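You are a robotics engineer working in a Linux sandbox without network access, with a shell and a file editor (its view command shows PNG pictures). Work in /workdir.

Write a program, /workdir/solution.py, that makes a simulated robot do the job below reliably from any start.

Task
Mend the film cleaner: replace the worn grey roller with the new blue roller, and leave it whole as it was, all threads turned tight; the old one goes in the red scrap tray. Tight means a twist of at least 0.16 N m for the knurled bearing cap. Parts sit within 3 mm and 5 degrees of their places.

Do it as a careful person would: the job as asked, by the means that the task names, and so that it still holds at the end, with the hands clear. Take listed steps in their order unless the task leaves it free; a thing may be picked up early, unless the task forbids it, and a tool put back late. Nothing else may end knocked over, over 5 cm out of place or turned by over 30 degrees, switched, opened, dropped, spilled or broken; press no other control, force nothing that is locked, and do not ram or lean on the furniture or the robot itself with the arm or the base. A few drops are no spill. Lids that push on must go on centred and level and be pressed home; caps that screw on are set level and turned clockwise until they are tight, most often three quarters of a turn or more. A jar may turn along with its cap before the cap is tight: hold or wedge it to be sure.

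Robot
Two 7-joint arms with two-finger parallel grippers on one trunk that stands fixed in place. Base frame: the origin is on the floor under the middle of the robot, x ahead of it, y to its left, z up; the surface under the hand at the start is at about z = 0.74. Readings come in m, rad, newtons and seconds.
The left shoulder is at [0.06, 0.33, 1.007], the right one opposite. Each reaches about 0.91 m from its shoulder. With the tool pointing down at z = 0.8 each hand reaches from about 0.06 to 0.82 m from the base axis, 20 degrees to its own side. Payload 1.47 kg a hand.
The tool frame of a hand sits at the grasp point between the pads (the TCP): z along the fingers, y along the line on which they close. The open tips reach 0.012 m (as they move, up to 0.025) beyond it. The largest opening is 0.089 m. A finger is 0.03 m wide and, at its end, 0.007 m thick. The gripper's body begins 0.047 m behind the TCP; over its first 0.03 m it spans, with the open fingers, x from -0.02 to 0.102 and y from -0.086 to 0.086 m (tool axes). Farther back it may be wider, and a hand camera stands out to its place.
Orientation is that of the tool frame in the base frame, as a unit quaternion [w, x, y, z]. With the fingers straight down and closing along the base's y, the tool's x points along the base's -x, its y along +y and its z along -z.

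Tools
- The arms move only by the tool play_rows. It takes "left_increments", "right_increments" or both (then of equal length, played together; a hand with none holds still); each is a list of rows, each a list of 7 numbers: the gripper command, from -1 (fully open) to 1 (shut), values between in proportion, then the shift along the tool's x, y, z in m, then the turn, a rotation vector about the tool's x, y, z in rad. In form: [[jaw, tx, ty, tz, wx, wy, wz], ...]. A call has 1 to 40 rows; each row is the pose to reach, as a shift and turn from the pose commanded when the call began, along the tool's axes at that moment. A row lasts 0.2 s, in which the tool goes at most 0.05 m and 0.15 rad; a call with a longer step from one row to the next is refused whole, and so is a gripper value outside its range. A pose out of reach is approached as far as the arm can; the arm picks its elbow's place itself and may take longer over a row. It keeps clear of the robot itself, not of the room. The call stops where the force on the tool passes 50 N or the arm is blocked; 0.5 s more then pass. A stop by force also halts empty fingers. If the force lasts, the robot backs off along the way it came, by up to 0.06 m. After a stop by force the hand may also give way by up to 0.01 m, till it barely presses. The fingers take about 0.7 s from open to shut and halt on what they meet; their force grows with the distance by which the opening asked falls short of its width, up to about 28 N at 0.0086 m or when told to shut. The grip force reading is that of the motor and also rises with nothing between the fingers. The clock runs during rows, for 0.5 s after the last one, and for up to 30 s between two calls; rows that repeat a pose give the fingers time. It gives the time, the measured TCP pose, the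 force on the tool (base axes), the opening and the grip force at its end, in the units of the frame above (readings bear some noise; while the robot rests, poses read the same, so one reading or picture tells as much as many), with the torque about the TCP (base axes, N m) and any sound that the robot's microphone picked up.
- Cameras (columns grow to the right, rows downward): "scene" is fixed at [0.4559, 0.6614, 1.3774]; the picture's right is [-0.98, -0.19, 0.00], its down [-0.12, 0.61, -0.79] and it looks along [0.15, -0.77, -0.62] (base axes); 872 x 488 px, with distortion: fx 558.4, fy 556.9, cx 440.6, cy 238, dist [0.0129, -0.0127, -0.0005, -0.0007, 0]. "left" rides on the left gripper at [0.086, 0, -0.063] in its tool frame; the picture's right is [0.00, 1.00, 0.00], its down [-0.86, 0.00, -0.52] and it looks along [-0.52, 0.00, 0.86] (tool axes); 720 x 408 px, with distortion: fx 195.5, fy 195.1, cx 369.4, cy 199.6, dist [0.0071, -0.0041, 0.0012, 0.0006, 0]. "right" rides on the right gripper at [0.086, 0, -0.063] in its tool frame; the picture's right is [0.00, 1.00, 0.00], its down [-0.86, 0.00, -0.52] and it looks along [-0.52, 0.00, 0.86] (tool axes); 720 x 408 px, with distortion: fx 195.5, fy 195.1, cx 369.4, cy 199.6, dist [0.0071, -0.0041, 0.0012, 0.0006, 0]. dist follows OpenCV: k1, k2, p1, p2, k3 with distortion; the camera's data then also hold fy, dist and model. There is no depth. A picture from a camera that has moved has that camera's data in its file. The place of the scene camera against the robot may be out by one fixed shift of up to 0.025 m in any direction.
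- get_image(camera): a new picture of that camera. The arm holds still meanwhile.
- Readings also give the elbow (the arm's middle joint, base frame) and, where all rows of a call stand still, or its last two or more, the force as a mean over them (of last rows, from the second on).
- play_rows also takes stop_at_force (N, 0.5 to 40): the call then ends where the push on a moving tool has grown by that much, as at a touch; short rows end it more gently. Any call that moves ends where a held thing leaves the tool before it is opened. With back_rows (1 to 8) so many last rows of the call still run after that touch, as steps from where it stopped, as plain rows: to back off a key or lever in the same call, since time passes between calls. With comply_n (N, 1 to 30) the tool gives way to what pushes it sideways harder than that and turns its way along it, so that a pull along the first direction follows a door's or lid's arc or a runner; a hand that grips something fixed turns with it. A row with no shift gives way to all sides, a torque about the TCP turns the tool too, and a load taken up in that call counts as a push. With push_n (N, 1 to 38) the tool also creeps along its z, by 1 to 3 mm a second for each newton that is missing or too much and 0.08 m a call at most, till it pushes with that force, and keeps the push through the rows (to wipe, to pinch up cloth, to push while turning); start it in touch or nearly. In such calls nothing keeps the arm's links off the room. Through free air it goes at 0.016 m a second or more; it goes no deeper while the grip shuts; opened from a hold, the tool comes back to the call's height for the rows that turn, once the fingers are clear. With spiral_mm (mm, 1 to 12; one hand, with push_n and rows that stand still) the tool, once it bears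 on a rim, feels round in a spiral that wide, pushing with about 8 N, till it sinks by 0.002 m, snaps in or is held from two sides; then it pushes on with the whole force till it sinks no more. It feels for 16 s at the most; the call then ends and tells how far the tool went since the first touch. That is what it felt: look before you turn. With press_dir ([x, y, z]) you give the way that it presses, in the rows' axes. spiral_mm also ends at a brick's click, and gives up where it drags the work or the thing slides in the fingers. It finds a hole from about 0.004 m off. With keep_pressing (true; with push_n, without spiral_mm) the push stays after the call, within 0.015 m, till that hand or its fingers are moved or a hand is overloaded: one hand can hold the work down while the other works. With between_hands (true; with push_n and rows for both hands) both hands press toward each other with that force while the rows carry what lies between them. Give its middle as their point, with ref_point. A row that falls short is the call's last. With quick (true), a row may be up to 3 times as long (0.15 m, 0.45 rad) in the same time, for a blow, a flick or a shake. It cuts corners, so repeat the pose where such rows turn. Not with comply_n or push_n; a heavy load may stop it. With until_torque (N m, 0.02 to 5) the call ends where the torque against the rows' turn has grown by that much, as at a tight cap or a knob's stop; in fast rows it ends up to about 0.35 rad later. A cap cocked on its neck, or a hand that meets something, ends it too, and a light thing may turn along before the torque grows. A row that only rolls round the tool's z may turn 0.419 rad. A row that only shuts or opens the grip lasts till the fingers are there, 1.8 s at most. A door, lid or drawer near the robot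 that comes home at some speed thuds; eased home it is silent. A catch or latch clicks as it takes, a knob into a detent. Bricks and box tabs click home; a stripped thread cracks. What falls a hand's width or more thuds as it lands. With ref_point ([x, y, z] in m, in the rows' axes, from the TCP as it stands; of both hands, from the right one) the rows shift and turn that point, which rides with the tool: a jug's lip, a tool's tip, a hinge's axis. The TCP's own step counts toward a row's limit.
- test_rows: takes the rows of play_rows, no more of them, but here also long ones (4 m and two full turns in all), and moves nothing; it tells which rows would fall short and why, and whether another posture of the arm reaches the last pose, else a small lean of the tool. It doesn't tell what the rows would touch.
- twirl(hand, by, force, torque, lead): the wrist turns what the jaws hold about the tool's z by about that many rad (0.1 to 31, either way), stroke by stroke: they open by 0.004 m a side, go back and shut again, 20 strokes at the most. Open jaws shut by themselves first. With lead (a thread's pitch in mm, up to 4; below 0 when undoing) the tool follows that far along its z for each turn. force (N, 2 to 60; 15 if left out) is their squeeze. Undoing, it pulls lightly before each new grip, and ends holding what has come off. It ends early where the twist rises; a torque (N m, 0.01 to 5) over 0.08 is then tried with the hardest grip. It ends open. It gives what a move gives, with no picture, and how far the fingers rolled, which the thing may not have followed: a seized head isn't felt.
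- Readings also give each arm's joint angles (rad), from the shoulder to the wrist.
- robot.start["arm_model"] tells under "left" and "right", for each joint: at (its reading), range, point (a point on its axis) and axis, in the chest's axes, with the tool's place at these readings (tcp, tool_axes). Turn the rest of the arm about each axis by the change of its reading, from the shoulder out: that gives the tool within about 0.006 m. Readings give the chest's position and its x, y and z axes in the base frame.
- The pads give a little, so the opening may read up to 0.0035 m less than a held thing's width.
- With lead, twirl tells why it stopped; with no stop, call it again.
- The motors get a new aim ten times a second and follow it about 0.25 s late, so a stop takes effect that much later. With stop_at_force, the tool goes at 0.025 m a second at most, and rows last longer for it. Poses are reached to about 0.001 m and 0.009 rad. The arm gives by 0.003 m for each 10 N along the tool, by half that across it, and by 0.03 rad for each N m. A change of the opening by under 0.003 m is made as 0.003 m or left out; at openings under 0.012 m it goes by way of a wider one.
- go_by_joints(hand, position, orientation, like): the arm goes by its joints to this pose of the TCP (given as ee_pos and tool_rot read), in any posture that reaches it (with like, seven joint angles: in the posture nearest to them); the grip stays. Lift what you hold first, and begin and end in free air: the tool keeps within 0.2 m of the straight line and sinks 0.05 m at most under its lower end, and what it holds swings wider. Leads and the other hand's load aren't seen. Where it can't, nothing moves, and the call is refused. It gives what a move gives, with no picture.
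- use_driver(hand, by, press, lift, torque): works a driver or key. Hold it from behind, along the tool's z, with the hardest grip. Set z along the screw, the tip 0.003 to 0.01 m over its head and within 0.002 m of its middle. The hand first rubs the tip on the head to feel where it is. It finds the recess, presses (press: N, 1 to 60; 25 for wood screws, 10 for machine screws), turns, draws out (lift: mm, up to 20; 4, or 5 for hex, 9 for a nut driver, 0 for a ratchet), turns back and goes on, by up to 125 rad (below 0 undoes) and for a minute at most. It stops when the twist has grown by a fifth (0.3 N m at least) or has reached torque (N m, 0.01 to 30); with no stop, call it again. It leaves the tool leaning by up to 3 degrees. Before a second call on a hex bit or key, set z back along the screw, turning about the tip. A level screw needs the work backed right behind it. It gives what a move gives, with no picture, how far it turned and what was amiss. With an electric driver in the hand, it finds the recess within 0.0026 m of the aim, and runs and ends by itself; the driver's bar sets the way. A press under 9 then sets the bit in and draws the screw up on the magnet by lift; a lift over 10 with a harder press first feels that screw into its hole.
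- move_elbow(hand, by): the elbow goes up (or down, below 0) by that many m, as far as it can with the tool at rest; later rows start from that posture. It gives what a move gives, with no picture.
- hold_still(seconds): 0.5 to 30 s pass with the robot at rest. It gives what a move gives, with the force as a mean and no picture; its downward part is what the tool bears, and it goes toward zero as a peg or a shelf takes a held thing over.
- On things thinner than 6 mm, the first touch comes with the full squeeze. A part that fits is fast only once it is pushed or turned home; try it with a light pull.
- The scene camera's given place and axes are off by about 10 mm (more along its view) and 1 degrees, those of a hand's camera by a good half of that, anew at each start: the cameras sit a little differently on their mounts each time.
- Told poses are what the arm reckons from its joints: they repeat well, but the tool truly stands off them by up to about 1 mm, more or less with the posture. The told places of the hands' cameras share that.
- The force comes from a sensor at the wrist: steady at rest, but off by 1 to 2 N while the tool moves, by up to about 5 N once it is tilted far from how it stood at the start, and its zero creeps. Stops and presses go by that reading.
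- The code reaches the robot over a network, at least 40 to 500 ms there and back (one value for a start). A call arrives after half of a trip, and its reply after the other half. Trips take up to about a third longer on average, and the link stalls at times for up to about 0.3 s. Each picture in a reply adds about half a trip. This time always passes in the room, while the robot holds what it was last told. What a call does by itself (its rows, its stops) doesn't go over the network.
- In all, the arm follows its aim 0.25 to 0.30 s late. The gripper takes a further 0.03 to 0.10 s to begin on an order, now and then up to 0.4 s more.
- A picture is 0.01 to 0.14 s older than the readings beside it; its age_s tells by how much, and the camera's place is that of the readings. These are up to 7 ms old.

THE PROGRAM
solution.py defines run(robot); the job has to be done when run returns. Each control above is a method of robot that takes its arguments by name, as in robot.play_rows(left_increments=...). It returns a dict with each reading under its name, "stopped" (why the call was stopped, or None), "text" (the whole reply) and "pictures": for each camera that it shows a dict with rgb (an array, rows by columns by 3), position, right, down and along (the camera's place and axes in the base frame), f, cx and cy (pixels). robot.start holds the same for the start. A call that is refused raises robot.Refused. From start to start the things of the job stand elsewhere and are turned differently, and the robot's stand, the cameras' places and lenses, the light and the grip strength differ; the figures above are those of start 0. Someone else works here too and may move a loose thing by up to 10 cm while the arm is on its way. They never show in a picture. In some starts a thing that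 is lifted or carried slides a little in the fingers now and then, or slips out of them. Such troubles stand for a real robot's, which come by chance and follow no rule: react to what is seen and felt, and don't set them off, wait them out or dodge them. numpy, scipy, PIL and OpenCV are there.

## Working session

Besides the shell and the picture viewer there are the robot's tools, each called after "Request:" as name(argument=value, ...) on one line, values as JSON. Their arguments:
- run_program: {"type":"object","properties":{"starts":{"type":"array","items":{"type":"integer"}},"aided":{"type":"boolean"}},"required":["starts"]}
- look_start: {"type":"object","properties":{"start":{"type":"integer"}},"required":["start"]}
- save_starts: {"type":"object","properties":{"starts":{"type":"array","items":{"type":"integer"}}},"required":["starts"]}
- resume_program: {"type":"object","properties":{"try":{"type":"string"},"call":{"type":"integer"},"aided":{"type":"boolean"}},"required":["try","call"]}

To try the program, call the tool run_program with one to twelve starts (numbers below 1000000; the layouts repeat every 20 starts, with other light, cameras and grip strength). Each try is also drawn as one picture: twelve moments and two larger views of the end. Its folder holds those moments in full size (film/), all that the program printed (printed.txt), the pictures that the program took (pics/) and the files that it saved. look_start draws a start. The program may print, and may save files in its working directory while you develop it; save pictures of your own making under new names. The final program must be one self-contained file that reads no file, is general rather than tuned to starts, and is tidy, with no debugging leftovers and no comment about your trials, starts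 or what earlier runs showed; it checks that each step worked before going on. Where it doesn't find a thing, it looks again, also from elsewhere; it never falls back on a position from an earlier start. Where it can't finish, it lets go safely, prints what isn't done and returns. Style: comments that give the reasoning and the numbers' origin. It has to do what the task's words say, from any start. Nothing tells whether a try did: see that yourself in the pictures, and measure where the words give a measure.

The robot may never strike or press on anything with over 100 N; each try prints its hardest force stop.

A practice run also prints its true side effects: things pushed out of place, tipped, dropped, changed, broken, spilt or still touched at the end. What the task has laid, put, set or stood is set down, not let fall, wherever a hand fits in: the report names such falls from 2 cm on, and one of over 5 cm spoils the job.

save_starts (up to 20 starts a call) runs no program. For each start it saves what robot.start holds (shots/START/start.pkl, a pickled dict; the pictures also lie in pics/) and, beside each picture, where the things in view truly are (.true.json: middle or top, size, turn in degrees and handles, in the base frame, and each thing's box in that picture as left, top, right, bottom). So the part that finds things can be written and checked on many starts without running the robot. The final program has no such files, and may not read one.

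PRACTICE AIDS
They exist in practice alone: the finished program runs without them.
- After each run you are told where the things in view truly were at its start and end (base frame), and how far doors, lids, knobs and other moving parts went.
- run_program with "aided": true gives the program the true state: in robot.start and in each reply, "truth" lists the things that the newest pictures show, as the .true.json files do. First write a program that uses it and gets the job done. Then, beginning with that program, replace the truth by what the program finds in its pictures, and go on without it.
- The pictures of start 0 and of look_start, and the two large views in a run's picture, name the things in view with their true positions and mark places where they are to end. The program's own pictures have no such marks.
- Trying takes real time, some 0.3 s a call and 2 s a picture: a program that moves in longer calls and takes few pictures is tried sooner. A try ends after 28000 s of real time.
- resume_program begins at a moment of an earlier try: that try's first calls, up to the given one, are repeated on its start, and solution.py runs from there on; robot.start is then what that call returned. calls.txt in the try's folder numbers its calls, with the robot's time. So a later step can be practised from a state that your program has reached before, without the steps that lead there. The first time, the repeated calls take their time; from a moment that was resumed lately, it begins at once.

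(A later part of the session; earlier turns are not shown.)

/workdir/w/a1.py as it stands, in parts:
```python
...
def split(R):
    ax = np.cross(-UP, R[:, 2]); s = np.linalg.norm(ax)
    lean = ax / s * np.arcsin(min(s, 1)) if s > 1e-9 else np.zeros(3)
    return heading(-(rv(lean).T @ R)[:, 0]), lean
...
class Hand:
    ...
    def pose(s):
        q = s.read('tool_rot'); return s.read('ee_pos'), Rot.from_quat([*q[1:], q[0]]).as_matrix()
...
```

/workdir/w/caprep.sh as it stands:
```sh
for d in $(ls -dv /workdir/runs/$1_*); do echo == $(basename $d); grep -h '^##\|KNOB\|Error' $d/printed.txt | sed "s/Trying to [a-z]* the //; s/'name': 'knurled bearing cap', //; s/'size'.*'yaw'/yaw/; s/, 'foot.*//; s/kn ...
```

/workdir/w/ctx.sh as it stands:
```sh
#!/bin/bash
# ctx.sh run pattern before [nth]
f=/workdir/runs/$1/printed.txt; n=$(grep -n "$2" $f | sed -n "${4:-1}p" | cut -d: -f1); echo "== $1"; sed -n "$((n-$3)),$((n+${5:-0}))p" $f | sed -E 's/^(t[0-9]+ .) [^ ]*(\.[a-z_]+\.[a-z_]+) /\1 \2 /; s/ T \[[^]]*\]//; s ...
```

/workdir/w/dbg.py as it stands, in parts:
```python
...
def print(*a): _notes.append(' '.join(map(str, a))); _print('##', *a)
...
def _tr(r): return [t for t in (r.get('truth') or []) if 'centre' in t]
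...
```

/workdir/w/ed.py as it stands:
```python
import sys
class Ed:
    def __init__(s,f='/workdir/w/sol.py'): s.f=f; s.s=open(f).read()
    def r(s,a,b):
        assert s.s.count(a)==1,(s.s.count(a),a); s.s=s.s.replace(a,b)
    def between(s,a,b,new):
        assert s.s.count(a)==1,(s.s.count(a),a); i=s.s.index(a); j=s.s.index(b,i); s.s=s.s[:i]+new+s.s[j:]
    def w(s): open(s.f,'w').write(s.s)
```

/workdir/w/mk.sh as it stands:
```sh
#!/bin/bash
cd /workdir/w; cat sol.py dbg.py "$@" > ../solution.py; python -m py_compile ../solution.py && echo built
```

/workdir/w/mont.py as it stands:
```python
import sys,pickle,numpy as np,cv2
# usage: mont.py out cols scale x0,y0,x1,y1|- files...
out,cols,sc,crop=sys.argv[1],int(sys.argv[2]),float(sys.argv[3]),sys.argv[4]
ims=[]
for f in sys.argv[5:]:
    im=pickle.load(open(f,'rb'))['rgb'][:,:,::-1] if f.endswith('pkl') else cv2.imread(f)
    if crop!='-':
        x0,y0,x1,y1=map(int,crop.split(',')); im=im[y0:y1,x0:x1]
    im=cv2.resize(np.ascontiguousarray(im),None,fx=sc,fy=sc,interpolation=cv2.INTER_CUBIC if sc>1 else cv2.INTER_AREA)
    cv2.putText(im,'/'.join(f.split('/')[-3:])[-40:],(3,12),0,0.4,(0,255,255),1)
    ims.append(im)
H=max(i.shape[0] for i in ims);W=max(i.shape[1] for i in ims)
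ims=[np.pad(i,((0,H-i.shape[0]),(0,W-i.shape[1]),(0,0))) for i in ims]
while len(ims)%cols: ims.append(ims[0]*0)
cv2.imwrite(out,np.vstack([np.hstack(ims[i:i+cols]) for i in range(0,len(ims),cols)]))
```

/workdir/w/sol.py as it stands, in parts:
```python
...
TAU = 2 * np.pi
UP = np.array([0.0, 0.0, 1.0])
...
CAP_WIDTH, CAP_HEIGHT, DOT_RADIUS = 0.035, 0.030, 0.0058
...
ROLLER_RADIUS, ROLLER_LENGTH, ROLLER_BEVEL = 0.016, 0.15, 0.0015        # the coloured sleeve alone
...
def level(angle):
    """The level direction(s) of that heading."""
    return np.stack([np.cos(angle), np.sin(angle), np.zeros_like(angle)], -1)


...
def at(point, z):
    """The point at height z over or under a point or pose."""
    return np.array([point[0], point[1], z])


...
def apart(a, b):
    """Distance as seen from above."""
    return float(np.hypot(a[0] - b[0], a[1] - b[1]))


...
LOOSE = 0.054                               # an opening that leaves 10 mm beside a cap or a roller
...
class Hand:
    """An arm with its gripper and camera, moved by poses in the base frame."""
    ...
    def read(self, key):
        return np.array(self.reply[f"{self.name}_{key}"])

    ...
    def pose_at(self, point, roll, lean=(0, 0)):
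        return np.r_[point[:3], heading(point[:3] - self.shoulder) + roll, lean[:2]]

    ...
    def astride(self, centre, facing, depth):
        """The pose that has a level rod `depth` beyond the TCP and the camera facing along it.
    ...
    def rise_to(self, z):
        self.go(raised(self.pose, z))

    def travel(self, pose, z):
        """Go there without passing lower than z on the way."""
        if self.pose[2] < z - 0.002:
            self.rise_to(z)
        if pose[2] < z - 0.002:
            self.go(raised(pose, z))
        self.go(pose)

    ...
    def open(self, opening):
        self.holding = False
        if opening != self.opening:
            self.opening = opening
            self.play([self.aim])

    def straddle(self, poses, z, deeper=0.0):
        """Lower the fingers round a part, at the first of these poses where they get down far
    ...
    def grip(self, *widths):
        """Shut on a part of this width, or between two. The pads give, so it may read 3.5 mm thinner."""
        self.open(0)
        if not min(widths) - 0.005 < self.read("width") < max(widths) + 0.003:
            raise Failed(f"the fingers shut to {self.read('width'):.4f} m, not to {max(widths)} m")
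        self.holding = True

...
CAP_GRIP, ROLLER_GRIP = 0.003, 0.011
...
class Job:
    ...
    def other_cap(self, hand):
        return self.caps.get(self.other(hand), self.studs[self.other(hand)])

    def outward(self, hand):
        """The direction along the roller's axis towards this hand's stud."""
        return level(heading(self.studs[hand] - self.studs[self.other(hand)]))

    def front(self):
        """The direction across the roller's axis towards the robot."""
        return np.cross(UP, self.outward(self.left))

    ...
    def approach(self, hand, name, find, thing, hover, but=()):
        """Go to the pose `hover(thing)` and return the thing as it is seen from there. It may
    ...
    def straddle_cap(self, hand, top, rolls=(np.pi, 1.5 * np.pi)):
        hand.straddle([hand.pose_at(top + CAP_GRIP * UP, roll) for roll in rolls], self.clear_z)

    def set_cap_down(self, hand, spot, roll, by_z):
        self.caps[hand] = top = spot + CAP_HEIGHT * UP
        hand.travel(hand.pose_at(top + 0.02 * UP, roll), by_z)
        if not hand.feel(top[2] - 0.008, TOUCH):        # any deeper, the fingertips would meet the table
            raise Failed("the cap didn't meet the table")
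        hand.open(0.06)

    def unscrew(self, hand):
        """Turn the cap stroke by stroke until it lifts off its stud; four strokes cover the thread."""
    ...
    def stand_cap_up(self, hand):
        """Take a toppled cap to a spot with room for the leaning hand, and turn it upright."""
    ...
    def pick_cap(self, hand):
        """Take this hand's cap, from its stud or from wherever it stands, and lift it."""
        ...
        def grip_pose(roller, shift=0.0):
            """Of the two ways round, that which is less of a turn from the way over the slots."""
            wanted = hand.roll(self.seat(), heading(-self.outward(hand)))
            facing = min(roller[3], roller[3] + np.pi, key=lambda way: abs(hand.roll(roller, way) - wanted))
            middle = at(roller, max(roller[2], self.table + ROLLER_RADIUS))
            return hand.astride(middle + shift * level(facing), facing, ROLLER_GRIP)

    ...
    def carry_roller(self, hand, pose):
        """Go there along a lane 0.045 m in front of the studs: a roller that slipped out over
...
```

```bash
cd /workdir/w; ./ctx.sh 018_start79 "fell short" 6 1; ./ctx.sh 018_start79 "fell short" 8 2 4; ./ctx.sh 018_start78 "land on something" 12 1; grep -h "NOW" ../runs/018_start66/printed.txt ../runs/018_start79/printed.txt | grep cap; grep find_toppled ../runs/018_start66/printed.txt | head -8 | cut -c1-250; python mont.py m.png 2 1.2 - $(ls ../runs/018_start66/p_*stand_cap_up.seek* | head -3) $(ls ../runs/018_start78/p_*_l_fit_blue_roller.pick_roller.approach.pkl | tail -1)
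```

```text
== 018_start79
t668 r .straddle.open [ 0.4805 -0.109 0.8074 3.6223] e [0. 0.2 0.3] [-2 2 -1] F [-0.2 0.1 -0.1] w 0.0541 j [0.1 0.3 0.4 0.1] 
t670 r .straddle.go [ 0.4805 -0.109 0.8074 3.6223] e [-0.2 0.3 0.3] [-3 2 -1] F [-0.3 0. -0.1] w 0.0541 j [0.1 0.3 0.4 0.1] 
t672 r .straddle.feel [ 0.4808 -0.1091 0.7731 3.6325] e [0.1 0.2 0. ] [8 2 0] F [-0.4 0.1 -0.2] w 0.0541 j [0.2 0.4 0.3 0.1] IH [-0.2 -1.3 18.1] y-20 t0 z0.755
t674 r .grip.open [ 0.4809 -0.1091 0.7733 3.6325] e [0.1 0.1 0.2] [5 1 0] F [-0.4 0.2 -0.1] w 0.0339 j [0.2 0.4 0.3 0.1] IH [-0.3 -1.4 18.3] y-20 t0 z0.755
t676 r .pick_cap.open [ 0.4809 -0.1091 0.7733 3.6325] e [0.1 0.1 0.2] [5 1 0] F [-0.5 0.2 -0.2] w 0.0602 j [0.2 0.4 0.3 0.1] IH [-0.3 -1.4 18.3] y-20 t0 z0.755
t678 r .pick_cap.regrip [ 0.4901 -0.1254 0.774 5.1543] e [ 9.4 -16.1 0.7] [-41 -16 -11] F [ 9.9 -20.5 1.6] w 0.0602 j [-0.1 0.4 0.6 -1.3] IH [20.4 -1.7 18.6] y-20 t0 z0.755
## Trying to screw the right cap tight: the right hand fell short of its pose.
== 018_start79
LOOK 54 refit_cap.pick_cap.find.approach
 find_dots [ 0.4805 -0.1095 0.7701] err [ 0.5 -1.5 0.1]
t690 r .straddle.open [ 0.4811 -0.1096 0.8068 3.6223] e [ 0.2 -0.2 -0.2] [-2 2 -1] F [-0.2 0. 0. ] w 0.0541 j [0.1 0.3 0.3 0.1] 
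t691 r .straddle.go [ 0.4811 -0.1096 0.8068 3.6223] e [ 0.6 -0.1 -0.2] [-2 2 -1] F [-0.1 -0.1 -0.1] w 0.0541 j [0.1 0.3 0.3 0.1] 
t694 r .straddle.feel [ 0.4804 -0.11 0.773 3.6223] e [-0.1 -0.5 -0.1] [-2 2 -1] F [-0.3 0.1 -0.2] w 0.0541 j [0.2 0.4 0.3 0.1] IH [ 0.5 -1.9 18. ] y-20 t0 z0.755
t696 r .grip.open [ 0.48 -0.1096 0.773 3.6223] e [-0.4 0.1 -0. ] [-2 -4 -4] F [-0.3 0.3 -0.3] w 0.0339 j [0.2 0.4 0.3 0.2] IH [ 0.7 -1.5 18. ] y-20 t0 z0.755
t697 r .pick_cap.open [ 0.48 -0.1096 0.773 3.6223] e [-0.4 0.1 -0. ] [-2 -4 -4] F [-0.2 0.2 -0.5] w 0.0602 j [0.2 0.4 0.3 0.2] IH [ 0.7 -1.5 18. ] y-20 t0 z0.755
t699 r .pick_cap.regrip [ 0.4899 -0.1254 0.774 5.1543] e [ 9.4 -15.9 1. ] [-41 -16 -11] F [ 10.1 -20.6 1.6] w 0.0602 j [-0.1 0.4 0.6 -1.3] IH [20.3 -1.6 18.6] y-20 t0 z0.755
## Trying to screw the right cap tight: the right hand fell short of its pose.
t701 r .rise_to.go [ 0.4815 -0.1103 0.852 5.1993] e [-8.4 15.1 -0.7] [45 15 12] F [-0.1 0. -0.7] w 0.0602 j [-0.2 0.2 0.7 -1.4] 
t707 r .travel.go [ 0.4793 -0.1118 0.8526 3.6306] e [-1.2 -2.3 -0.1] [ 6 -4 -1] F [-0.2 0.3 -0.2] w 0.0602 j [0.1 0.2 0.4 0.1] 
t709 r .go.settle [ 0.4805 -0.1091 0.8526 3.6223] e [ 0. 0.4 -0.1] [-2 6 1] F [ 0. 0.1 -0.2] w 0.0602 j [0.1 0.2 0.4 0.1] 
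t710 r .travel.go [ 0.4806 -0.1092 0.8076 3.6223] e [0.1 0.3 0.5] [-2 3 3] F [-0.2 0.1 -0.4] w 0.0602 j [0.1 0.3 0.3 0.1] 
== 018_start78
LOOK 40 fit_blue_roller.pick_roller
 measure_blue_roller [ 0.5178 0.2842 0.7561 0.5138 -0.0077] err [-1.2 0.2 0.1]
t417 l .straddle.open [0.5168 0.2835 0.8062 3.6674] e [-0. 0.2 0. ] [1 0 1] F [-0.6 0.3 0. ] w 0.0539 j [-0. 0.2 0.1 0.7] 
t418 l .straddle.go [0.5183 0.2842 0.8062 3.6509] e [ 0.5 -0. 0. ] [-4 -1 2] F [-0.6 0.3 -0.3] w 0.0539 j [-0. 0.2 0.1 0.6] 
t421 l .straddle.feel [0.5178 0.2837 0.775 3.649 ] e [ 0. -0.5 7.9] [-6 -2 1] F [-0.5 0.4 0.2] w 0.0539 j [-0. 0.3 0.1 0.7] : the force on the tool changed IH [ 1.2 0.3 19. ] y29 t157 z0.756
t422 l .rise_to.go [0.5173 0.2843 0.8527 3.6509] e [-0.5 0.1 0.1] [-4 -1 -2] F [-0.8 0.2 -0.3] w 0.0539 j [-0. 0.1 0.1 0.6] 
t423 l .straddle.go [0.4956 0.272 0.8518 3.6509] e [-0.4 0.1 -0.8] [-4 -1 -2] F [-0.8 0.2 -0.1] w 0.0539 j [-0. 0.1 0.2 0.7] 
t428 l .straddle.feel [0.4965 0.2714 0.7747 3.6592] e [ 0.5 -0.5 7.6] [ 4 -1 -2] F [-1.7 1.1 1.7] w 0.0539 j [-0. 0.3 0.1 0.7] : the force on the tool changed IH [25.8 0.1 18.7] y29 t157 z0.756
t430 l .rise_to.go [0.4964 0.2716 0.8523 3.6592] e [ 0.4 -0.3 -0.3] [ 4 -1 -2] F [-0.9 0.6 -0.4] w 0.0539 j [-0. 0.1 0.1 0.7] 
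t431 l .straddle.go [0.5398 0.297 0.852 3.6592] e [ 0.3 0.5 -0.6] [ 4 -2 -1] F [-0.7 0.2 -0.4] w 0.0539 j [-0. 0.2 0.1 0.6] 
t436 l .straddle.feel [0.5409 0.2953 0.7747 3.6592] e [ 1.4 -1.2 7.6] [ 4 -3 -3] F [-1.4 1.4 1.7] w 0.0539 j [-0. 0.4 0.1 0.6] : the force on the tool changed IH [-24.6 -1.1 18.7] y29 t157 z0.756
t437 l .rise_to.go [0.5405 0.2962 0.8523 3.6592] e [ 1. -0.3 -0.3] [ 4 -1 -2] F [-0.6 0.6 -0.3] w 0.0539 j [-0. 0.2 0.1 0.6] 
## Trying to fit the blue roller: the fingers land on something beside the part.
NOW knurled bearing cap [0.497, 0.21, 0.755] -53.0 0
NOW knurled bearing cap [0.594, 0.029, 0.771] -90.0 90
NOW knurled bearing cap [0.445, 0.051, 0.755] -57.0 0
NOW knurled bearing cap [0.451, -0.08, 0.755] -35.0 0
NOW knurled bearing cap [0.445, 0.051, 0.755] -57.0 0
NOW knurled bearing cap [0.451, -0.08, 0.755] -35.0 0
NOW knurled bearing cap [0.58, 0.09, 0.794] 8.0 0
NOW knurled bearing cap [0.48, -0.108, 0.755] -20.0 0
    find_toppled_caps  [0.6321 0.0317 0.7704] err [38.1  2.7 -0.6]
    find_toppled_caps  [0.6316 0.0301 0.7704] err [37.6  1.1 -0.6]
    find_toppled_caps  [0.6407 0.0317 0.7704] err [46.7  2.7 -0.6]
    find_toppled_caps  NONE
    find_toppled_caps  [0.6278 0.0304 0.7704] err [33.8  1.4 -0.6]; [0.6264 0.2411 0.7704]; [0.8752 0.3033 0.7704]
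    find_toppled_caps  NONE
    find_toppled_caps  [0.6319 0.032  0.7704] err [37.9  3.  -0.6]
    find_toppled_caps  [0.632  0.0301 0.7704] err [38.   1.1 -0.6]
```

View /workdir/w/m.png

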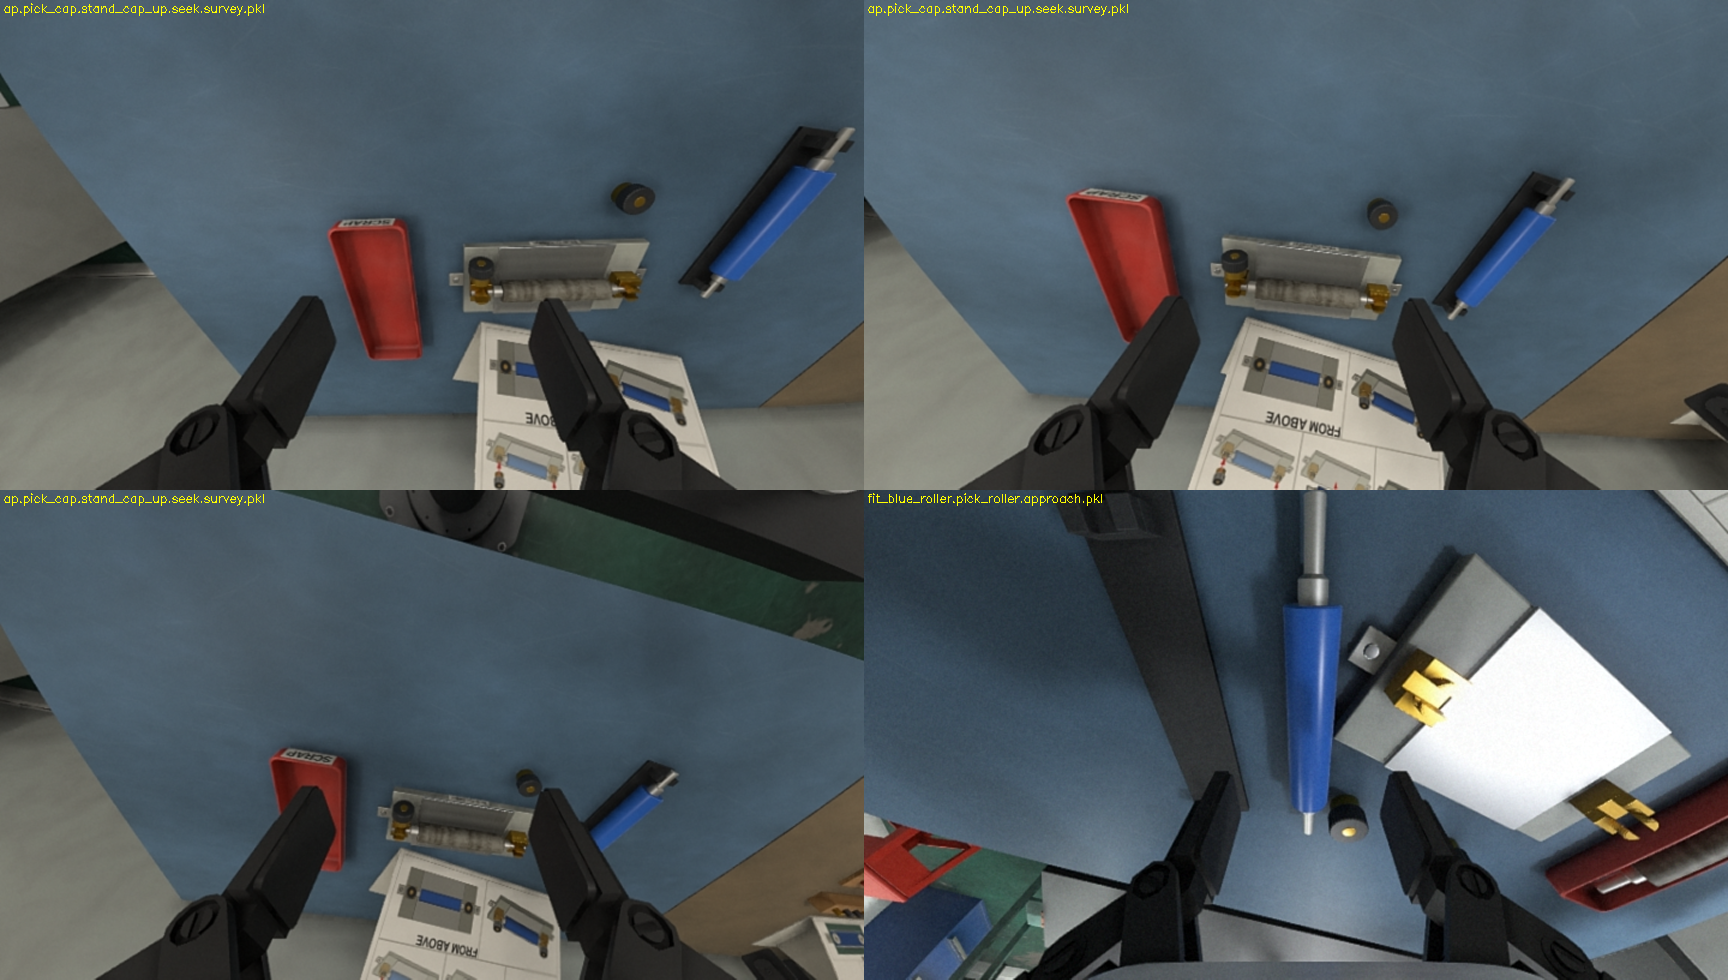

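```bash
cd /workdir/w; python - <<'E'
from ed import Ed
e=Ed()
e.r('''    def straddle_cap(self, hand, top, rolls=(np.pi, 1.5 * np.pi)):''','''    def straddle_cap(self, hand, top, rolls):''')
e.between('''        def find():
            return self.approach(hand, "cap"''','''    def remove_cap''','''        def hover(dot):             # the fingertips then pass over the studs and a fitted roller
            return hand.pose_at(dot + 0.04 * UP, np.pi)

        def find():
            return self.approach(hand, "cap", find_dots, self.caps[hand], hover, [self.other_cap(hand)])

        try:
            cap = self.caps[hand] = find()
        except Lost:                # its dot shows only while it stands upright
            self.stand_cap_up(hand)
            cap = self.caps[hand] = find()
        if apart(cap, self.studs[hand]) < 0.015:
            self.straddle_cap(hand, self.studs[hand], [np.pi, 1.5 * np.pi])
            self.unscrew(hand)
            return
        # Two grips crosswise push it onto the tool's axis; the other rolls serve beside an obstacle.
        for roll in (np.pi, 1.5 * np.pi):
            if hand.holding:
                hand.open(LOOSE)
                hand.rise_to(hover(cap)[2])
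            self.straddle_cap(hand, cap, roll + np.radians([0, -45, 45, -90]))
            hand.grip(CAP_WIDTH)
        hand.rise_to(max(self.carry_z, hand.pose[2] + 0.02))

''')
e.r('''        def grip_pose(roller, shift=0.0):''','''        def grip_pose(roller, along=0.0, aside=0.0):''')
e.r('''            middle = at(roller, max(roller[2], self.table + ROLLER_RADIUS))
            return hand.astride(middle + shift * level(facing), facing, ROLLER_GRIP)
''','''            place = roller[:3] + along * level(facing) + aside * level(facing + TAU / 4)
            return hand.astride(at(place, max(place[2], self.table + ROLLER_RADIUS)), facing, ROLLER_GRIP)
''')
e.r('''        hand.straddle([grip_pose(roller, shift) for shift in (0, 0.025, -0.025)], self.clear_z, doubt)
''','''        # Where something lies against its middle, a finger may fit in farther along and closer by.
        offsets = [(0, 0), *product((0.028, -0.028), (0.009, -0.009))]
        hand.straddle([grip_pose(roller, *offset) for offset in offsets], self.clear_z, doubt)
''')
e.w()
E
cat > inj1.py <<'E'
_P = 'remove_cap.set_cap_down.travel.go'; _G = 'scrap_grey_roller.carry_roller.go'; _B = 'fit_blue_roller.carry_roller.go'; _S = 'start_cap.travel.go'; _L = 'refit_cap.pick_cap.rise_to.go'
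FAULTS = {18: [('l', _B, 0.2)], 13: [('l', _B, 1.15)]}
def _lay(robot):
    b = [t for t in _tr(robot.start) if 'blue' in t['name']][0]['centre']
    return int(np.argmin(np.linalg.norm(_LAY - b[:2], axis=1)))
_str = Hand.straddle
def _st(s, poses, z, deeper=0.0):
    k = {1: 1, 2: 3, 3: 2, 5: 4}.get(_lay(s.robot), 0)
    if len(poses) == 5 and k:
        if s.name == 'right': poses = [(poses[k] + poses[k + (1 if k % 2 else -1)]) / 2]
        else: poses = poses[k:]
    return _str(s, poses, z, deeper)
Hand.straddle = _st
_fs = Job.free_spot
def _f(s, hand, ahead, radius):
    d = {0: (0.092, -0.04), 8: (0.097, -0.02), 10: (0.1, -0.05), 19: (0.1, -0.01)}.get(_lay(s.robot))
    if d and ahead < 0.2: return at(s.studs[hand], s.table) + d[0] * s.front() + d[1] * s.outward(hand)
    return _fs(s, hand, ahead, radius)
Job.free_spot = _f
E
./mk.sh inj0.py inj1.py
```

```text
built
```

Request:
run_program(starts=[78,53,81,82,83,85,80,88,90,99], aided=true)

```text
start 78: the program ran to its end; ended at 604 s after 313 calls; force stops 0; side effects: none; picture: runs/019_start78/film.png
truly, at the start (base frame, m): new blue roller middle [0.485, 0.358, 0.764], turned 30.0 degrees; knurled bearing cap middle [0.58, 0.24, 0.794], turned -90.0 degrees; knurled bearing cap middle [0.58, 0.03, 0.794], turned -90.0 degrees; worn grey roller middle [0.58, 0.135, 0.773], turned -90.0 degrees; red scrap tray top [0.61, -0.12, 0.744], turned 180.0 degrees; roller rest middle [0.484, 0.359, 0.753], turned 30.0 degrees; red scrap tray middle [0.61, -0.12, 0.754], turned 180.0 degrees; leaflet middle [0.808, 0.193, 0.873], turned -83.0 degrees
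truly, at the end (base frame, m): new blue roller middle [0.58, 0.134, 0.773], turned 90.0 degrees; knurled bearing cap middle [0.58, 0.24, 0.794], turned 20.0 degrees; knurled bearing cap middle [0.58, 0.03, 0.794], turned 8.0 degrees; worn grey roller middle [0.61, -0.125, 0.76], turned 0.0 degrees; red scrap tray top [0.61, -0.12, 0.744], turned 180.0 degrees; roller rest middle [0.484, 0.361, 0.753], turned 30.0 degrees; leaflet middle [0.808, 0.193, 0.873], turned -83.0 degrees; red scrap tray middle [0.61, -0.12, 0.754], turned 180.0 degrees

start 53: the program ran to its end; ended at 634 s after 279 calls; force stops 0; side effects: none; picture: runs/019_start53/film.png
truly, at the start (base frame, m): new blue roller middle [0.633, 0.189, 0.764], turned 32.0 degrees; knurled bearing cap middle [0.63, 0.04, 0.794], turned -90.0 degrees; knurled bearing cap middle [0.63, -0.17, 0.794], turned -90.0 degrees; worn grey roller middle [0.63, -0.065, 0.773], turned -90.0 degrees; red scrap tray top [0.66, -0.32, 0.744], turned 180.0 degrees; roller rest middle [0.633, 0.19, 0.753], turned 32.0 degrees; red scrap tray middle [0.66, -0.32, 0.754], turned 180.0 degrees
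truly, at the end (base frame, m): new blue roller middle [0.63, -0.065, 0.773], turned 90.0 degrees; knurled bearing cap middle [0.63, 0.04, 0.794], turned 10.0 degrees; knurled bearing cap middle [0.63, -0.17, 0.794], turned 11.0 degrees; worn grey roller middle [0.659, -0.323, 0.76], turned 0.0 degrees; red scrap tray top [0.66, -0.32, 0.744], turned 180.0 degrees; red scrap tray middle [0.66, -0.32, 0.754], turned 180.0 degrees; roller rest middle [0.635, 0.187, 0.753], turned 35.0 degrees

start 81: the program ran to its end; ended at 557 s after 249 calls; force stops 0; side effects: none; picture: runs/019_start81/film.png
truly, at the start (base frame, m): new blue roller middle [0.618, 0.289, 0.764], turned 24.0 degrees; knurled bearing cap middle [0.58, 0.14, 0.794], turned -90.0 degrees; knurled bearing cap middle [0.58, -0.07, 0.794], turned -90.0 degrees; worn grey roller middle [0.58, 0.035, 0.773], turned -90.0 degrees; red scrap tray top [0.61, -0.22, 0.744], turned 180.0 degrees; roller rest middle [0.618, 0.29, 0.753], turned 24.0 degrees; red scrap tray middle [0.61, -0.22, 0.754], turned 180.0 degrees
truly, at the end (base frame, m): new blue roller middle [0.58, 0.034, 0.773], turned 90.0 degrees; knurled bearing cap middle [0.58, 0.14, 0.794], turned 11.0 degrees; knurled bearing cap middle [0.58, -0.07, 0.794], turned 9.0 degrees; worn grey roller middle [0.61, -0.224, 0.76], turned 0.0 degrees; red scrap tray top [0.61, -0.22, 0.744], turned 180.0 degrees; roller rest middle [0.621, 0.282, 0.753], turned 25.0 degrees; red scrap tray middle [0.61, -0.22, 0.754], turned 180.0 degrees

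start 82: the program ran to its end; ended at 485 s after 251 calls; force stops 0; side effects: none; picture: runs/019_start82/film.png
truly, at the start (base frame, m): new blue roller middle [0.675, 0.31, 0.764], turned 9.0 degrees; knurled bearing cap middle [0.68, 0.19, 0.794], turned -90.0 degrees; knurled bearing cap middle [0.68, -0.02, 0.794], turned -90.0 degrees; worn grey roller middle [0.68, 0.085, 0.773], turned -90.0 degrees; red scrap tray top [0.71, -0.17, 0.744], turned 180.0 degrees; red scrap tray middle [0.71, -0.17, 0.754], turned 180.0 degrees
truly, at the end (base frame, m): new blue roller middle [0.68, 0.084, 0.773], turned 90.0 degrees; knurled bearing cap middle [0.68, 0.19, 0.794], turned 8.0 degrees; knurled bearing cap middle [0.68, -0.02, 0.794], turned 9.0 degrees; worn grey roller middle [0.711, -0.174, 0.76], turned 0.0 degrees; red scrap tray top [0.711, -0.17, 0.744], turned -180.0 degrees; roller rest middle [0.675, 0.303, 0.753], turned 8.0 degrees; red scrap tray middle [0.711, -0.17, 0.754], turned -180.0 degrees

start 83: the program ran to its end; ended at 587 s after 252 calls; force stops 0; side effects: none; picture: runs/019_start83/film.png
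truly, at the start (base frame, m): new blue roller middle [0.612, 0.27, 0.764], turned -24.0 degrees; knurled bearing cap middle [0.68, 0.14, 0.794], turned -90.0 degrees; knurled bearing cap middle [0.68, -0.07, 0.794], turned -90.0 degrees; worn grey roller middle [0.68, 0.035, 0.773], turned -90.0 degrees; red scrap tray top [0.71, -0.22, 0.744], turned 180.0 degrees; roller rest middle [0.613, 0.271, 0.753], turned -24.0 degrees; red scrap tray middle [0.71, -0.22, 0.754], turned 180.0 degrees
truly, at the end (base frame, m): new blue roller middle [0.68, 0.035, 0.773], turned 90.0 degrees; knurled bearing cap middle [0.68, 0.14, 0.794], turned 9.0 degrees; knurled bearing cap middle [0.68, -0.07, 0.794], turned 9.0 degrees; worn grey roller middle [0.709, -0.222, 0.76], turned 0.0 degrees; red scrap tray top [0.71, -0.22, 0.744], turned 180.0 degrees; roller rest middle [0.609, 0.263, 0.753], turned -25.0 degrees; red scrap tray middle [0.71, -0.22, 0.754], turned 180.0 degrees

start 85: the program ran to its end; ended at 471 s after 250 calls; force stops 0; side effects: none; picture: runs/019_start85/film.png
truly, at the start (base frame, m): new blue roller middle [0.49, 0.27, 0.764], turned -1.0 degrees; knurled bearing cap middle [0.58, 0.14, 0.794], turned -90.0 degrees; knurled bearing cap middle [0.58, -0.07, 0.794], turned -90.0 degrees; worn grey roller middle [0.58, 0.035, 0.773], turned -90.0 degrees; red scrap tray top [0.61, -0.22, 0.744], turned 180.0 degrees; roller rest middle [0.49, 0.271, 0.753], turned -1.0 degrees; red scrap tray middle [0.61, -0.22, 0.754], turned 180.0 degrees
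truly, at the end (base frame, m): new blue roller middle [0.58, 0.034, 0.773], turned 90.0 degrees; knurled bearing cap middle [0.58, 0.14, 0.794], turned 12.0 degrees; knurled bearing cap middle [0.58, -0.07, 0.794], turned 10.0 degrees; worn grey roller middle [0.611, -0.224, 0.76], turned 0.0 degrees; red scrap tray top [0.611, -0.22, 0.744], turned 180.0 degrees; roller rest middle [0.489, 0.28, 0.753], turned 0.0 degrees; red scrap tray middle [0.611, -0.22, 0.754], turned 180.0 degrees

start 80: the program ran to its end; ended at 524 s after 255 calls; force stops 0; side effects: none; picture: runs/019_start80/film.png
truly, at the start (base frame, m): new blue roller middle [0.609, 0.217, 0.764], turned -33.0 degrees; knurled bearing cap middle [0.58, 0.09, 0.794], turned -90.0 degrees; knurled bearing cap middle [0.58, -0.12, 0.794], turned -90.0 degrees; worn grey roller middle [0.58, -0.015, 0.773], turned -90.0 degrees; red scrap tray top [0.61, -0.27, 0.744], turned 180.0 degrees; red scrap tray middle [0.61, -0.27, 0.754], turned 180.0 degrees; roller rest middle [0.609, 0.218, 0.753], turned -33.0 degrees
truly, at the end (base frame, m): new blue roller middle [0.58, -0.015, 0.773], turned 90.0 degrees; knurled bearing cap middle [0.58, 0.09, 0.794], turned 58.0 degrees; knurled bearing cap middle [0.58, -0.12, 0.794], turned -35.0 degrees; worn grey roller middle [0.61, -0.272, 0.76], turned 0.0 degrees; red scrap tray top [0.611, -0.27, 0.744], turned 180.0 degrees; red scrap tray middle [0.611, -0.27, 0.754], turned 180.0 degrees; roller rest middle [0.61, 0.218, 0.753], turned -33.0 degrees

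start 88: the program ran to its end; ended at 523 s after 254 calls; force stops 0; side effects: none; picture: runs/019_start88/film.png
truly, at the start (base frame, m): new blue roller middle [0.614, 0.26, 0.764], turned 22.0 degrees; knurled bearing cap middle [0.58, 0.09, 0.794], turned -90.0 degrees; knurled bearing cap middle [0.58, -0.12, 0.794], turned -90.0 degrees; worn grey roller middle [0.58, -0.015, 0.773], turned -90.0 degrees; red scrap tray top [0.61, -0.27, 0.744], turned 180.0 degrees; roller rest middle [0.614, 0.261, 0.753], turned 22.0 degrees; red scrap tray middle [0.61, -0.27, 0.754], turned 180.0 degrees
truly, at the end (base frame, m): new blue roller middle [0.58, -0.015, 0.773], turned 90.0 degrees; knurled bearing cap middle [0.58, 0.09, 0.794], turned 56.0 degrees; knurled bearing cap middle [0.58, -0.12, 0.794], turned -34.0 degrees; worn grey roller middle [0.609, -0.272, 0.76], turned 0.0 degrees; red scrap tray top [0.61, -0.27, 0.744], turned -180.0 degrees; red scrap tray middle [0.61, -0.27, 0.754], turned -180.0 degrees; roller rest middle [0.613, 0.262, 0.753], turned 22.0 degrees

start 90: the program ran to its end; ended at 497 s after 254 calls; force stops 0; side effects: none; picture: runs/019_start90/film.png
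truly, at the start (base frame, m): new blue roller middle [0.506, 0.213, 0.764], turned 18.0 degrees; knurled bearing cap middle [0.58, 0.09, 0.794], turned -90.0 degrees; knurled bearing cap middle [0.58, -0.12, 0.794], turned -90.0 degrees; worn grey roller middle [0.58, -0.015, 0.773], turned -90.0 degrees; red scrap tray top [0.61, -0.27, 0.744], turned 180.0 degrees; roller rest middle [0.506, 0.215, 0.753], turned 18.0 degrees; leaflet middle [0.777, 0.031, 0.873], turned -92.0 degrees; red scrap tray middle [0.61, -0.27, 0.754], turned 180.0 degrees
truly, at the end (base frame, m): new blue roller middle [0.58, -0.015, 0.773], turned 90.0 degrees; knurled bearing cap middle [0.58, 0.09, 0.794], turned 56.0 degrees; knurled bearing cap middle [0.58, -0.12, 0.794], turned -35.0 degrees; worn grey roller middle [0.611, -0.273, 0.76], turned 0.0 degrees; red scrap tray top [0.611, -0.27, 0.744], turned 180.0 degrees; red scrap tray middle [0.611, -0.27, 0.754], turned 180.0 degrees; roller rest middle [0.505, 0.216, 0.753], turned 18.0 degrees

start 99: the program ran to its end; ended at 577 s after 266 calls; force stops 0; side effects: none; picture: runs/019_start99/film.png
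truly, at the start (base frame, m): new blue roller middle [0.521, 0.209, 0.764], turned 20.0 degrees; knurled bearing cap middle [0.58, 0.09, 0.794], turned -90.0 degrees; knurled bearing cap middle [0.58, -0.12, 0.794], turned -90.0 degrees; worn grey roller middle [0.58, -0.015, 0.773], turned -90.0 degrees; red scrap tray top [0.61, -0.27, 0.744], turned 180.0 degrees; roller rest middle [0.52, 0.21, 0.753], turned 20.0 degrees; red scrap tray middle [0.61, -0.27, 0.754], turned 180.0 degrees; leaflet middle [0.786, 0.114, 0.873], turned -92.0 degrees
truly, at the end (base frame, m): new blue roller middle [0.58, -0.016, 0.773], turned 90.0 degrees; knurled bearing cap middle [0.58, 0.09, 0.794], turned 10.0 degrees; knurled bearing cap middle [0.58, -0.12, 0.794], turned 10.0 degrees; worn grey roller middle [0.612, -0.274, 0.76], turned 0.0 degrees; red scrap tray top [0.611, -0.27, 0.744], turned 180.0 degrees; red scrap tray middle [0.611, -0.27, 0.754], turned 180.0 degrees; roller rest middle [0.521, 0.21, 0.753], turned 21.0 degrees
```

```bash
cd /workdir/w; bash caprep.sh 019 | tr '\n' ' ' | sed 's/== /\n/g'; cat > stat.py <<'E'
import sys,re,glob,numpy as np
for d in sorted(sum([glob.glob('/workdir/runs/'+a+'_*') for a in sys.argv[1:]],[])):
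    L=open(d+'/printed.txt').read().split('\n'); big=[]
    for l in L:
        m=re.search(r' F \[([^\]]*)\]',l)
        if m:
            f=np.linalg.norm(np.array(m.group(1).split(),float))
            if f>12: big.append(f'{l.split()[0]}{l.split()[2][-18:]}:{f:.0f}')
    c=lambda p:sum(bool(re.search(p,l)) for l in L)
    print(d[14:],'capspiral',c(r'start_cap \['),'lower',c(r'lower_into_slots.feel'),'push',c(r'lower_into_slots \['),'settle',c('settle'),'seek',c('SEEK'),big[:4])
E
mv stat.py st1.py; python st1.py 016 017 018 019
```

```text
019_start53 INJECT l fit_blue_roller.carry_roller.go 0.1499999999999999|SLIP|l 0.28|r 0.26|OK| 
019_start78 INJECT l fit_blue_roller.carry_roller.go 0.2|SLIP|l 0.26|r 0.26|OK| 
019_start80 l 0.27|r 0.27|OK| 
019_start81 l 0.28|r 0.27|OK| 
019_start82 l 0.27|r 0.25|OK| 
019_start83 l 0.29|r 0.29|OK| 
019_start85 l 0.27|r 0.26|OK| 
019_start88 l 0.27|r 0.29|OK| 
019_start90 l 0.27|r 0.28|OK| 
019_start99 grey roller in the tray: the grey roller is caught on something.|l 0.30|r 0.26|OK| 016_start33 capspiral 0 lower 0 push 0 settle 0 seek 6 []
016_start34 capspiral 0 lower 0 push 0 settle 0 seek 10 []
016_start35 capspiral 1 lower 0 push 0 settle 0 seek 8 []
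016_start38 capspiral 0 lower 0 push 0 settle 0 seek 6 []
016_start39 capspiral 0 lower 0 push 0 settle 0 seek 6 []
016_start40 capspiral 1 lower 0 push 0 settle 0 seek 6 []
016_start41 capspiral 0 lower 0 push 0 settle 0 seek 6 []
016_start42 capspiral 0 lower 0 push 0 settle 0 seek 8 []
016_start43 capspiral 0 lower 0 push 0 settle 0 seek 7 []
016_start45 capspiral 0 lower 0 push 0 settle 0 seek 7 []
016_start46 capspiral 0 lower 0 push 0 settle 0 seek 8 []
016_start47 capspiral 0 lower 0 push 0 settle 0 seek 6 []
017_start60 capspiral 0 lower 1 push 0 settle 1 seek 8 []
017_start61 capspiral 0 lower 1 push 0 settle 1 seek 4 []
017_start62 capspiral 0 lower 1 push 0 settle 4 seek 4 []
017_start63 capspiral 0 lower 1 push 0 settle 2 seek 6 []
017_start64 capspiral 0 lower 1 push 0 settle 2 seek 7 []
017_start68 capspiral 1 lower 1 push 0 settle 0 seek 4 []
017_start69 capspiral 1 lower 1 push 0 settle 4 seek 5 []
017_start70 capspiral 0 lower 1 push 0 settle 0 seek 4 []
017_start71 capspiral 0 lower 1 push 0 settle 0 seek 6 []
017_start72 capspiral 0 lower 1 push 0 settle 2 seek 4 []
017_start76 capspiral 0 lower 1 push 0 settle 1 seek 5 []
017_start77 capspiral 0 lower 1 push 0 settle 2 seek 5 []
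018_start60 capspiral 0 lower 1 push 0 settle 1 seek 5 []
018_start65 capspiral 0 lower 1 push 0 settle 2 seek 5 []
018_start66 capspiral 0 lower 0 push 0 settle 1 seek 4 []
018_start67 capspiral 0 lower 1 push 0 settle 2 seek 7 []
018_start73 capspiral 0 lower 1 push 0 settle 1 seek 6 []
018_start74 capspiral 0 lower 1 push 0 settle 0 seek 8 []
018_start75 capspiral 0 lower 1 push 3 settle 5 seek 7 []
018_start78 capspiral 0 lower 0 push 0 settle 2 seek 6 []
018_start79 capspiral 1 lower 1 push 0 settle 2 seek 7 ['t678ap.pick_cap.regrip:23', 't699ap.pick_cap.regrip:23']
018_start84 capspiral 0 lower 1 push 0 settle 1 seek 9 []
018_start89 capspiral 1 lower 1 push 2 settle 4 seek 8 []
018_start96 capspiral 0 lower 1 push 0 settle 0 seek 10 []
019_start53 capspiral 0 lower 1 push 0 settle 0 seek 4 []
019_start78 capspiral 1 lower 1 push 0 settle 3 seek 5 []
019_start80 capspiral 0 lower 1 push 0 settle 0 seek 3 []
019_start81 capspiral 0 lower 1 push 0 settle 0 seek 3 []
019_start82 capspiral 0 lower 1 push 2 settle 1 seek 3 []
019_start83 capspiral 0 lower 1 push 2 settle 1 seek 3 []
019_start85 capspiral 0 lower 1 push 1 settle 1 seek 3 []
019_start88 capspiral 0 lower 1 push 0 settle 0 seek 3 []
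019_start90 capspiral 0 lower 1 push 0 settle 2 seek 3 []
019_start99 capspiral 0 lower 1 push 1 settle 1 seek 4 []
```

```bash
cd /workdir/w; f=../runs/019_start99/printed.txt; n=$(grep -n "caught" $f | cut -d: -f1); sed -n "$((n-5)),$((n+2))p" $f | sed -E 's/  +/ /g' | cut -c1-260; grep "pick_roller.feel" $f | sed -E 's/  +/ /g'| cut -c1-260; grep STATE $f; echo; grep -l caught ../runs/*/printed.txt; head -c 1500 ../runs/019_start99/calls.txt
```

```text
t246 r y_roller.pick_roller.straddle.open [ 0.5812 -0.0156 0.8235 1.5736] e [ 0.4 -0.1 0.2] [-1 0 0] F [ 0.3 -0.4 0.4] T [ 0.07 0.07 -0.01] w 0.0536 j [0.5 0.6 0. 2.1] 
t247 r rey_roller.pick_roller.straddle.go [ 0.5805 -0.0145 0.8235 1.5736] e [-0.1 1. 0.2] [-2 0 0] F [ 0.4 -0.5 0.5] T [0.08 0.07 0. ] w 0.0536 j [0.5 0.6 0. 2.1] 
t250 r y_roller.pick_roller.straddle.feel [ 0.5799 -0.0153 0.7843 1.5736] e [-0.7 0.2 -0.1] [-2 0 0] F [ 0.3 -0.6 0.1] T [0.07 0.06 0. ] w 0.0536 j [0.5 0.7 0. 2.1] IH [-0.3 -0.1 11.3] y-90 t4 z0.773
t252 r _grey_roller.pick_roller.grip.open [ 0.5807 -0.0158 0.7848 1.5736] e [ 0.4 -0.4 0.4] [-1 0 -3] F [ 2.9 -0.6 0.9] T [ 0.09 0. -0.13] w 0.0316 j [0.5 0.7 0. 2.1] IH [ 0.2 0.7 11.8] y-90 t4 z0.773
t254 r scrap_grey_roller.pick_roller.feel [ 0.5807 -0.0169 0.7909 1.5736] e [ 0.4 -1.5 -37.5] [-1 1 -1] F [ 3.3 -0.7 -1.4] T [ 0.19 0.06 -0.07] w 0.0316 j [0.5 0.7 0. 2.1] : the force on the tool changed IH [ 0.1 0.7 11.9] y-90 t5 z0.779
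## Trying to lay the grey roller in the tray: the grey roller is caught on something.
t256 r let_go.feel [ 0.5807 -0.0161 0.7847 1.5736] e [ 0.4 -0.7 20.3] [-1 3 -3] F [ 0.8 -1.3 0.8] T [ 0.11 0.01 -0.13] w 0.0316 j [0.5 0.7 0. 2.1] : the force on the tool changed IH [-0.1 0.7 11.7] y-90 t5 z0.773
t257 r let_go.open [ 0.5802 -0.0156 0.7849 1.5793] e [-0.1 -0.2 0.2] [ 4 4 -4] F [ 0.2 -0.7 0.1] T [0.11 0.04 0. ] w 0.054 j [0.5 0.7 0. 2.1] IH [ 0.4 0.3 11.9] y-90 t5 z0.773
t254 r scrap_grey_roller.pick_roller.feel [ 0.5807 -0.0169 0.7909 1.5736] e [ 0.4 -1.5 -37.5] [-1 1 -1] F [ 3.3 -0.7 -1.4] T [ 0.19 0.06 -0.07] w 0.0316 j [0.5 0.7 0. 2.1] : the force on the tool changed IH [ 0.1 0.7 11.9] y-90 t5 z0.779
t300 r scrap_grey_roller.pick_roller.feel [ 0.5803 -0.0149 0.8289 1.5736] e [-0.4 0.5 0.5] [-3 0 -4] F [ 0.4 -0.7 -2.8] T [0.12 0.08 0. ] w 0.0316 j [ 0.6 0.6 -0.1 2.1] IH [ 1.1 1.3 11.9] y-90 t5 z0.817
t365 l fit_blue_roller.pick_roller.feel [0.5198 0.2086 0.8285 3.5034] e [0.3 0.1 0.1] [ 3 1 -4] F [ 0.2 -0.1 -2.8] T [0.01 0.03 0. ] w 0.0316 j [0.1 0.2 0.1 0.7] IH [ 1.2 0. 13.5] y21 t11 z0.815
STATE table 0.7403927570532614 studs [array([0.58  , 0.0897, 0.8089]), array([ 0.5811, -0.1207,  0.8094])] seen [array([0.5786, 0.0888, 0.8089]), array([ 0.581 , -0.1205,  0.8094])] mounts [array([-1.8103, -5.7689, -4.4835, -7.9208, -2.1498,  9.2444]), array([  3.3911,   1.6066, -19.2465,  -6.6733,  12.5283,  -1.7482])]

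../runs/019_start99/printed.txt
1 2.9 s go_by_joints
2 5.4 s go_by_joints
3 8.7 s play_rows
4 9.0 s get_image
5 10.9 s play_rows
6 11.2 s get_image
7 13.5 s play_rows
8 13.8 s get_image
9 18.9 s play_rows
10 19.2 s get_image
11 21.3 s play_rows
12 26.2 s play_rows
13 29.4 s play_rows
14 30.7 s play_rows
15 32.6 s play_rows
16 33.9 s play_rows
17 34.2 s get_image
18 39.3 s play_rows
19 39.7 s get_image
20 44.8 s play_rows
21 45.1 s get_image
22 47.2 s play_rows
23 47.5 s get_image
24 49.2 s play_rows
25 53.3 s play_rows
26 54.6 s play_rows
27 54.9 s get_image
28 56.7 s play_rows
29 58.1 s play_rows
30 61.1 s play_rows
31 63.7 s play_rows
32 65.6 s play_rows
33 69.3 s play_rows
34 70.8 s play_rows
35 74.5 s play_rows
36 76.5 s play_rows
37 80.1 s play_rows
38 81.6 s play_rows
39 85.3 s play_rows
40 86.7 s play_rows
41 90.4 s play_rows
42 92.0 s play_rows
43 95.7 s play_rows
44 97.2 s play_rows
45 100.8 s play_rows
46 102.9 s play_rows
47 105.0 s play_rows
48 106.5 s play_rows
49 108.7 s play_rows
50 110.4 s play_rows
51 111.7 s play_rows
52 112.0 s get_image
53 113.6 s play_rows
54 116.9 s play_rows
55 118.8 s go_by_joints
56 121.8 s play_rows
57 122.1 s get_image
58 127.2 s play_rows
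59 127.5 s get_image
60 129.6 s play_rows
61 134.5 s play_rows
62 137.4 s play_rows
63 138.7 s play_rows
64 140.6 s play_rows
65 141.9 s play_rows
66 142.2 s get_image
67 147.4 s play_rows
68 147.7 s get_image
69 152.8 s play_rows
70 153.2 s get_image
71 155.3 s play_rows
72 155.7 s get_image
73 157.2 s play_rows
74 161.4 s play
```

```bash
cd /workdir/w; python - <<'E'
from ed import Ed
e=Ed()
e.r("# It hangs 5 mm less deep than a cap, and its weight of 2.4 N counts as a push.","# It hangs a good 5 mm less deep than a cap; its 2.4 N and its rubbing in two slots add up.")
e.w()
E
awk 'length>118{print FILENAME": "FNR": "length}' sol.py; cp sol.py ../solution.py; cp sol.py old/sol_v4.py; python -m py_compile ../solution.py; grep -n -i "truth\|pickle\|open(\"\|trial\|debug" ../solution.py
```

```text
(no output)
```

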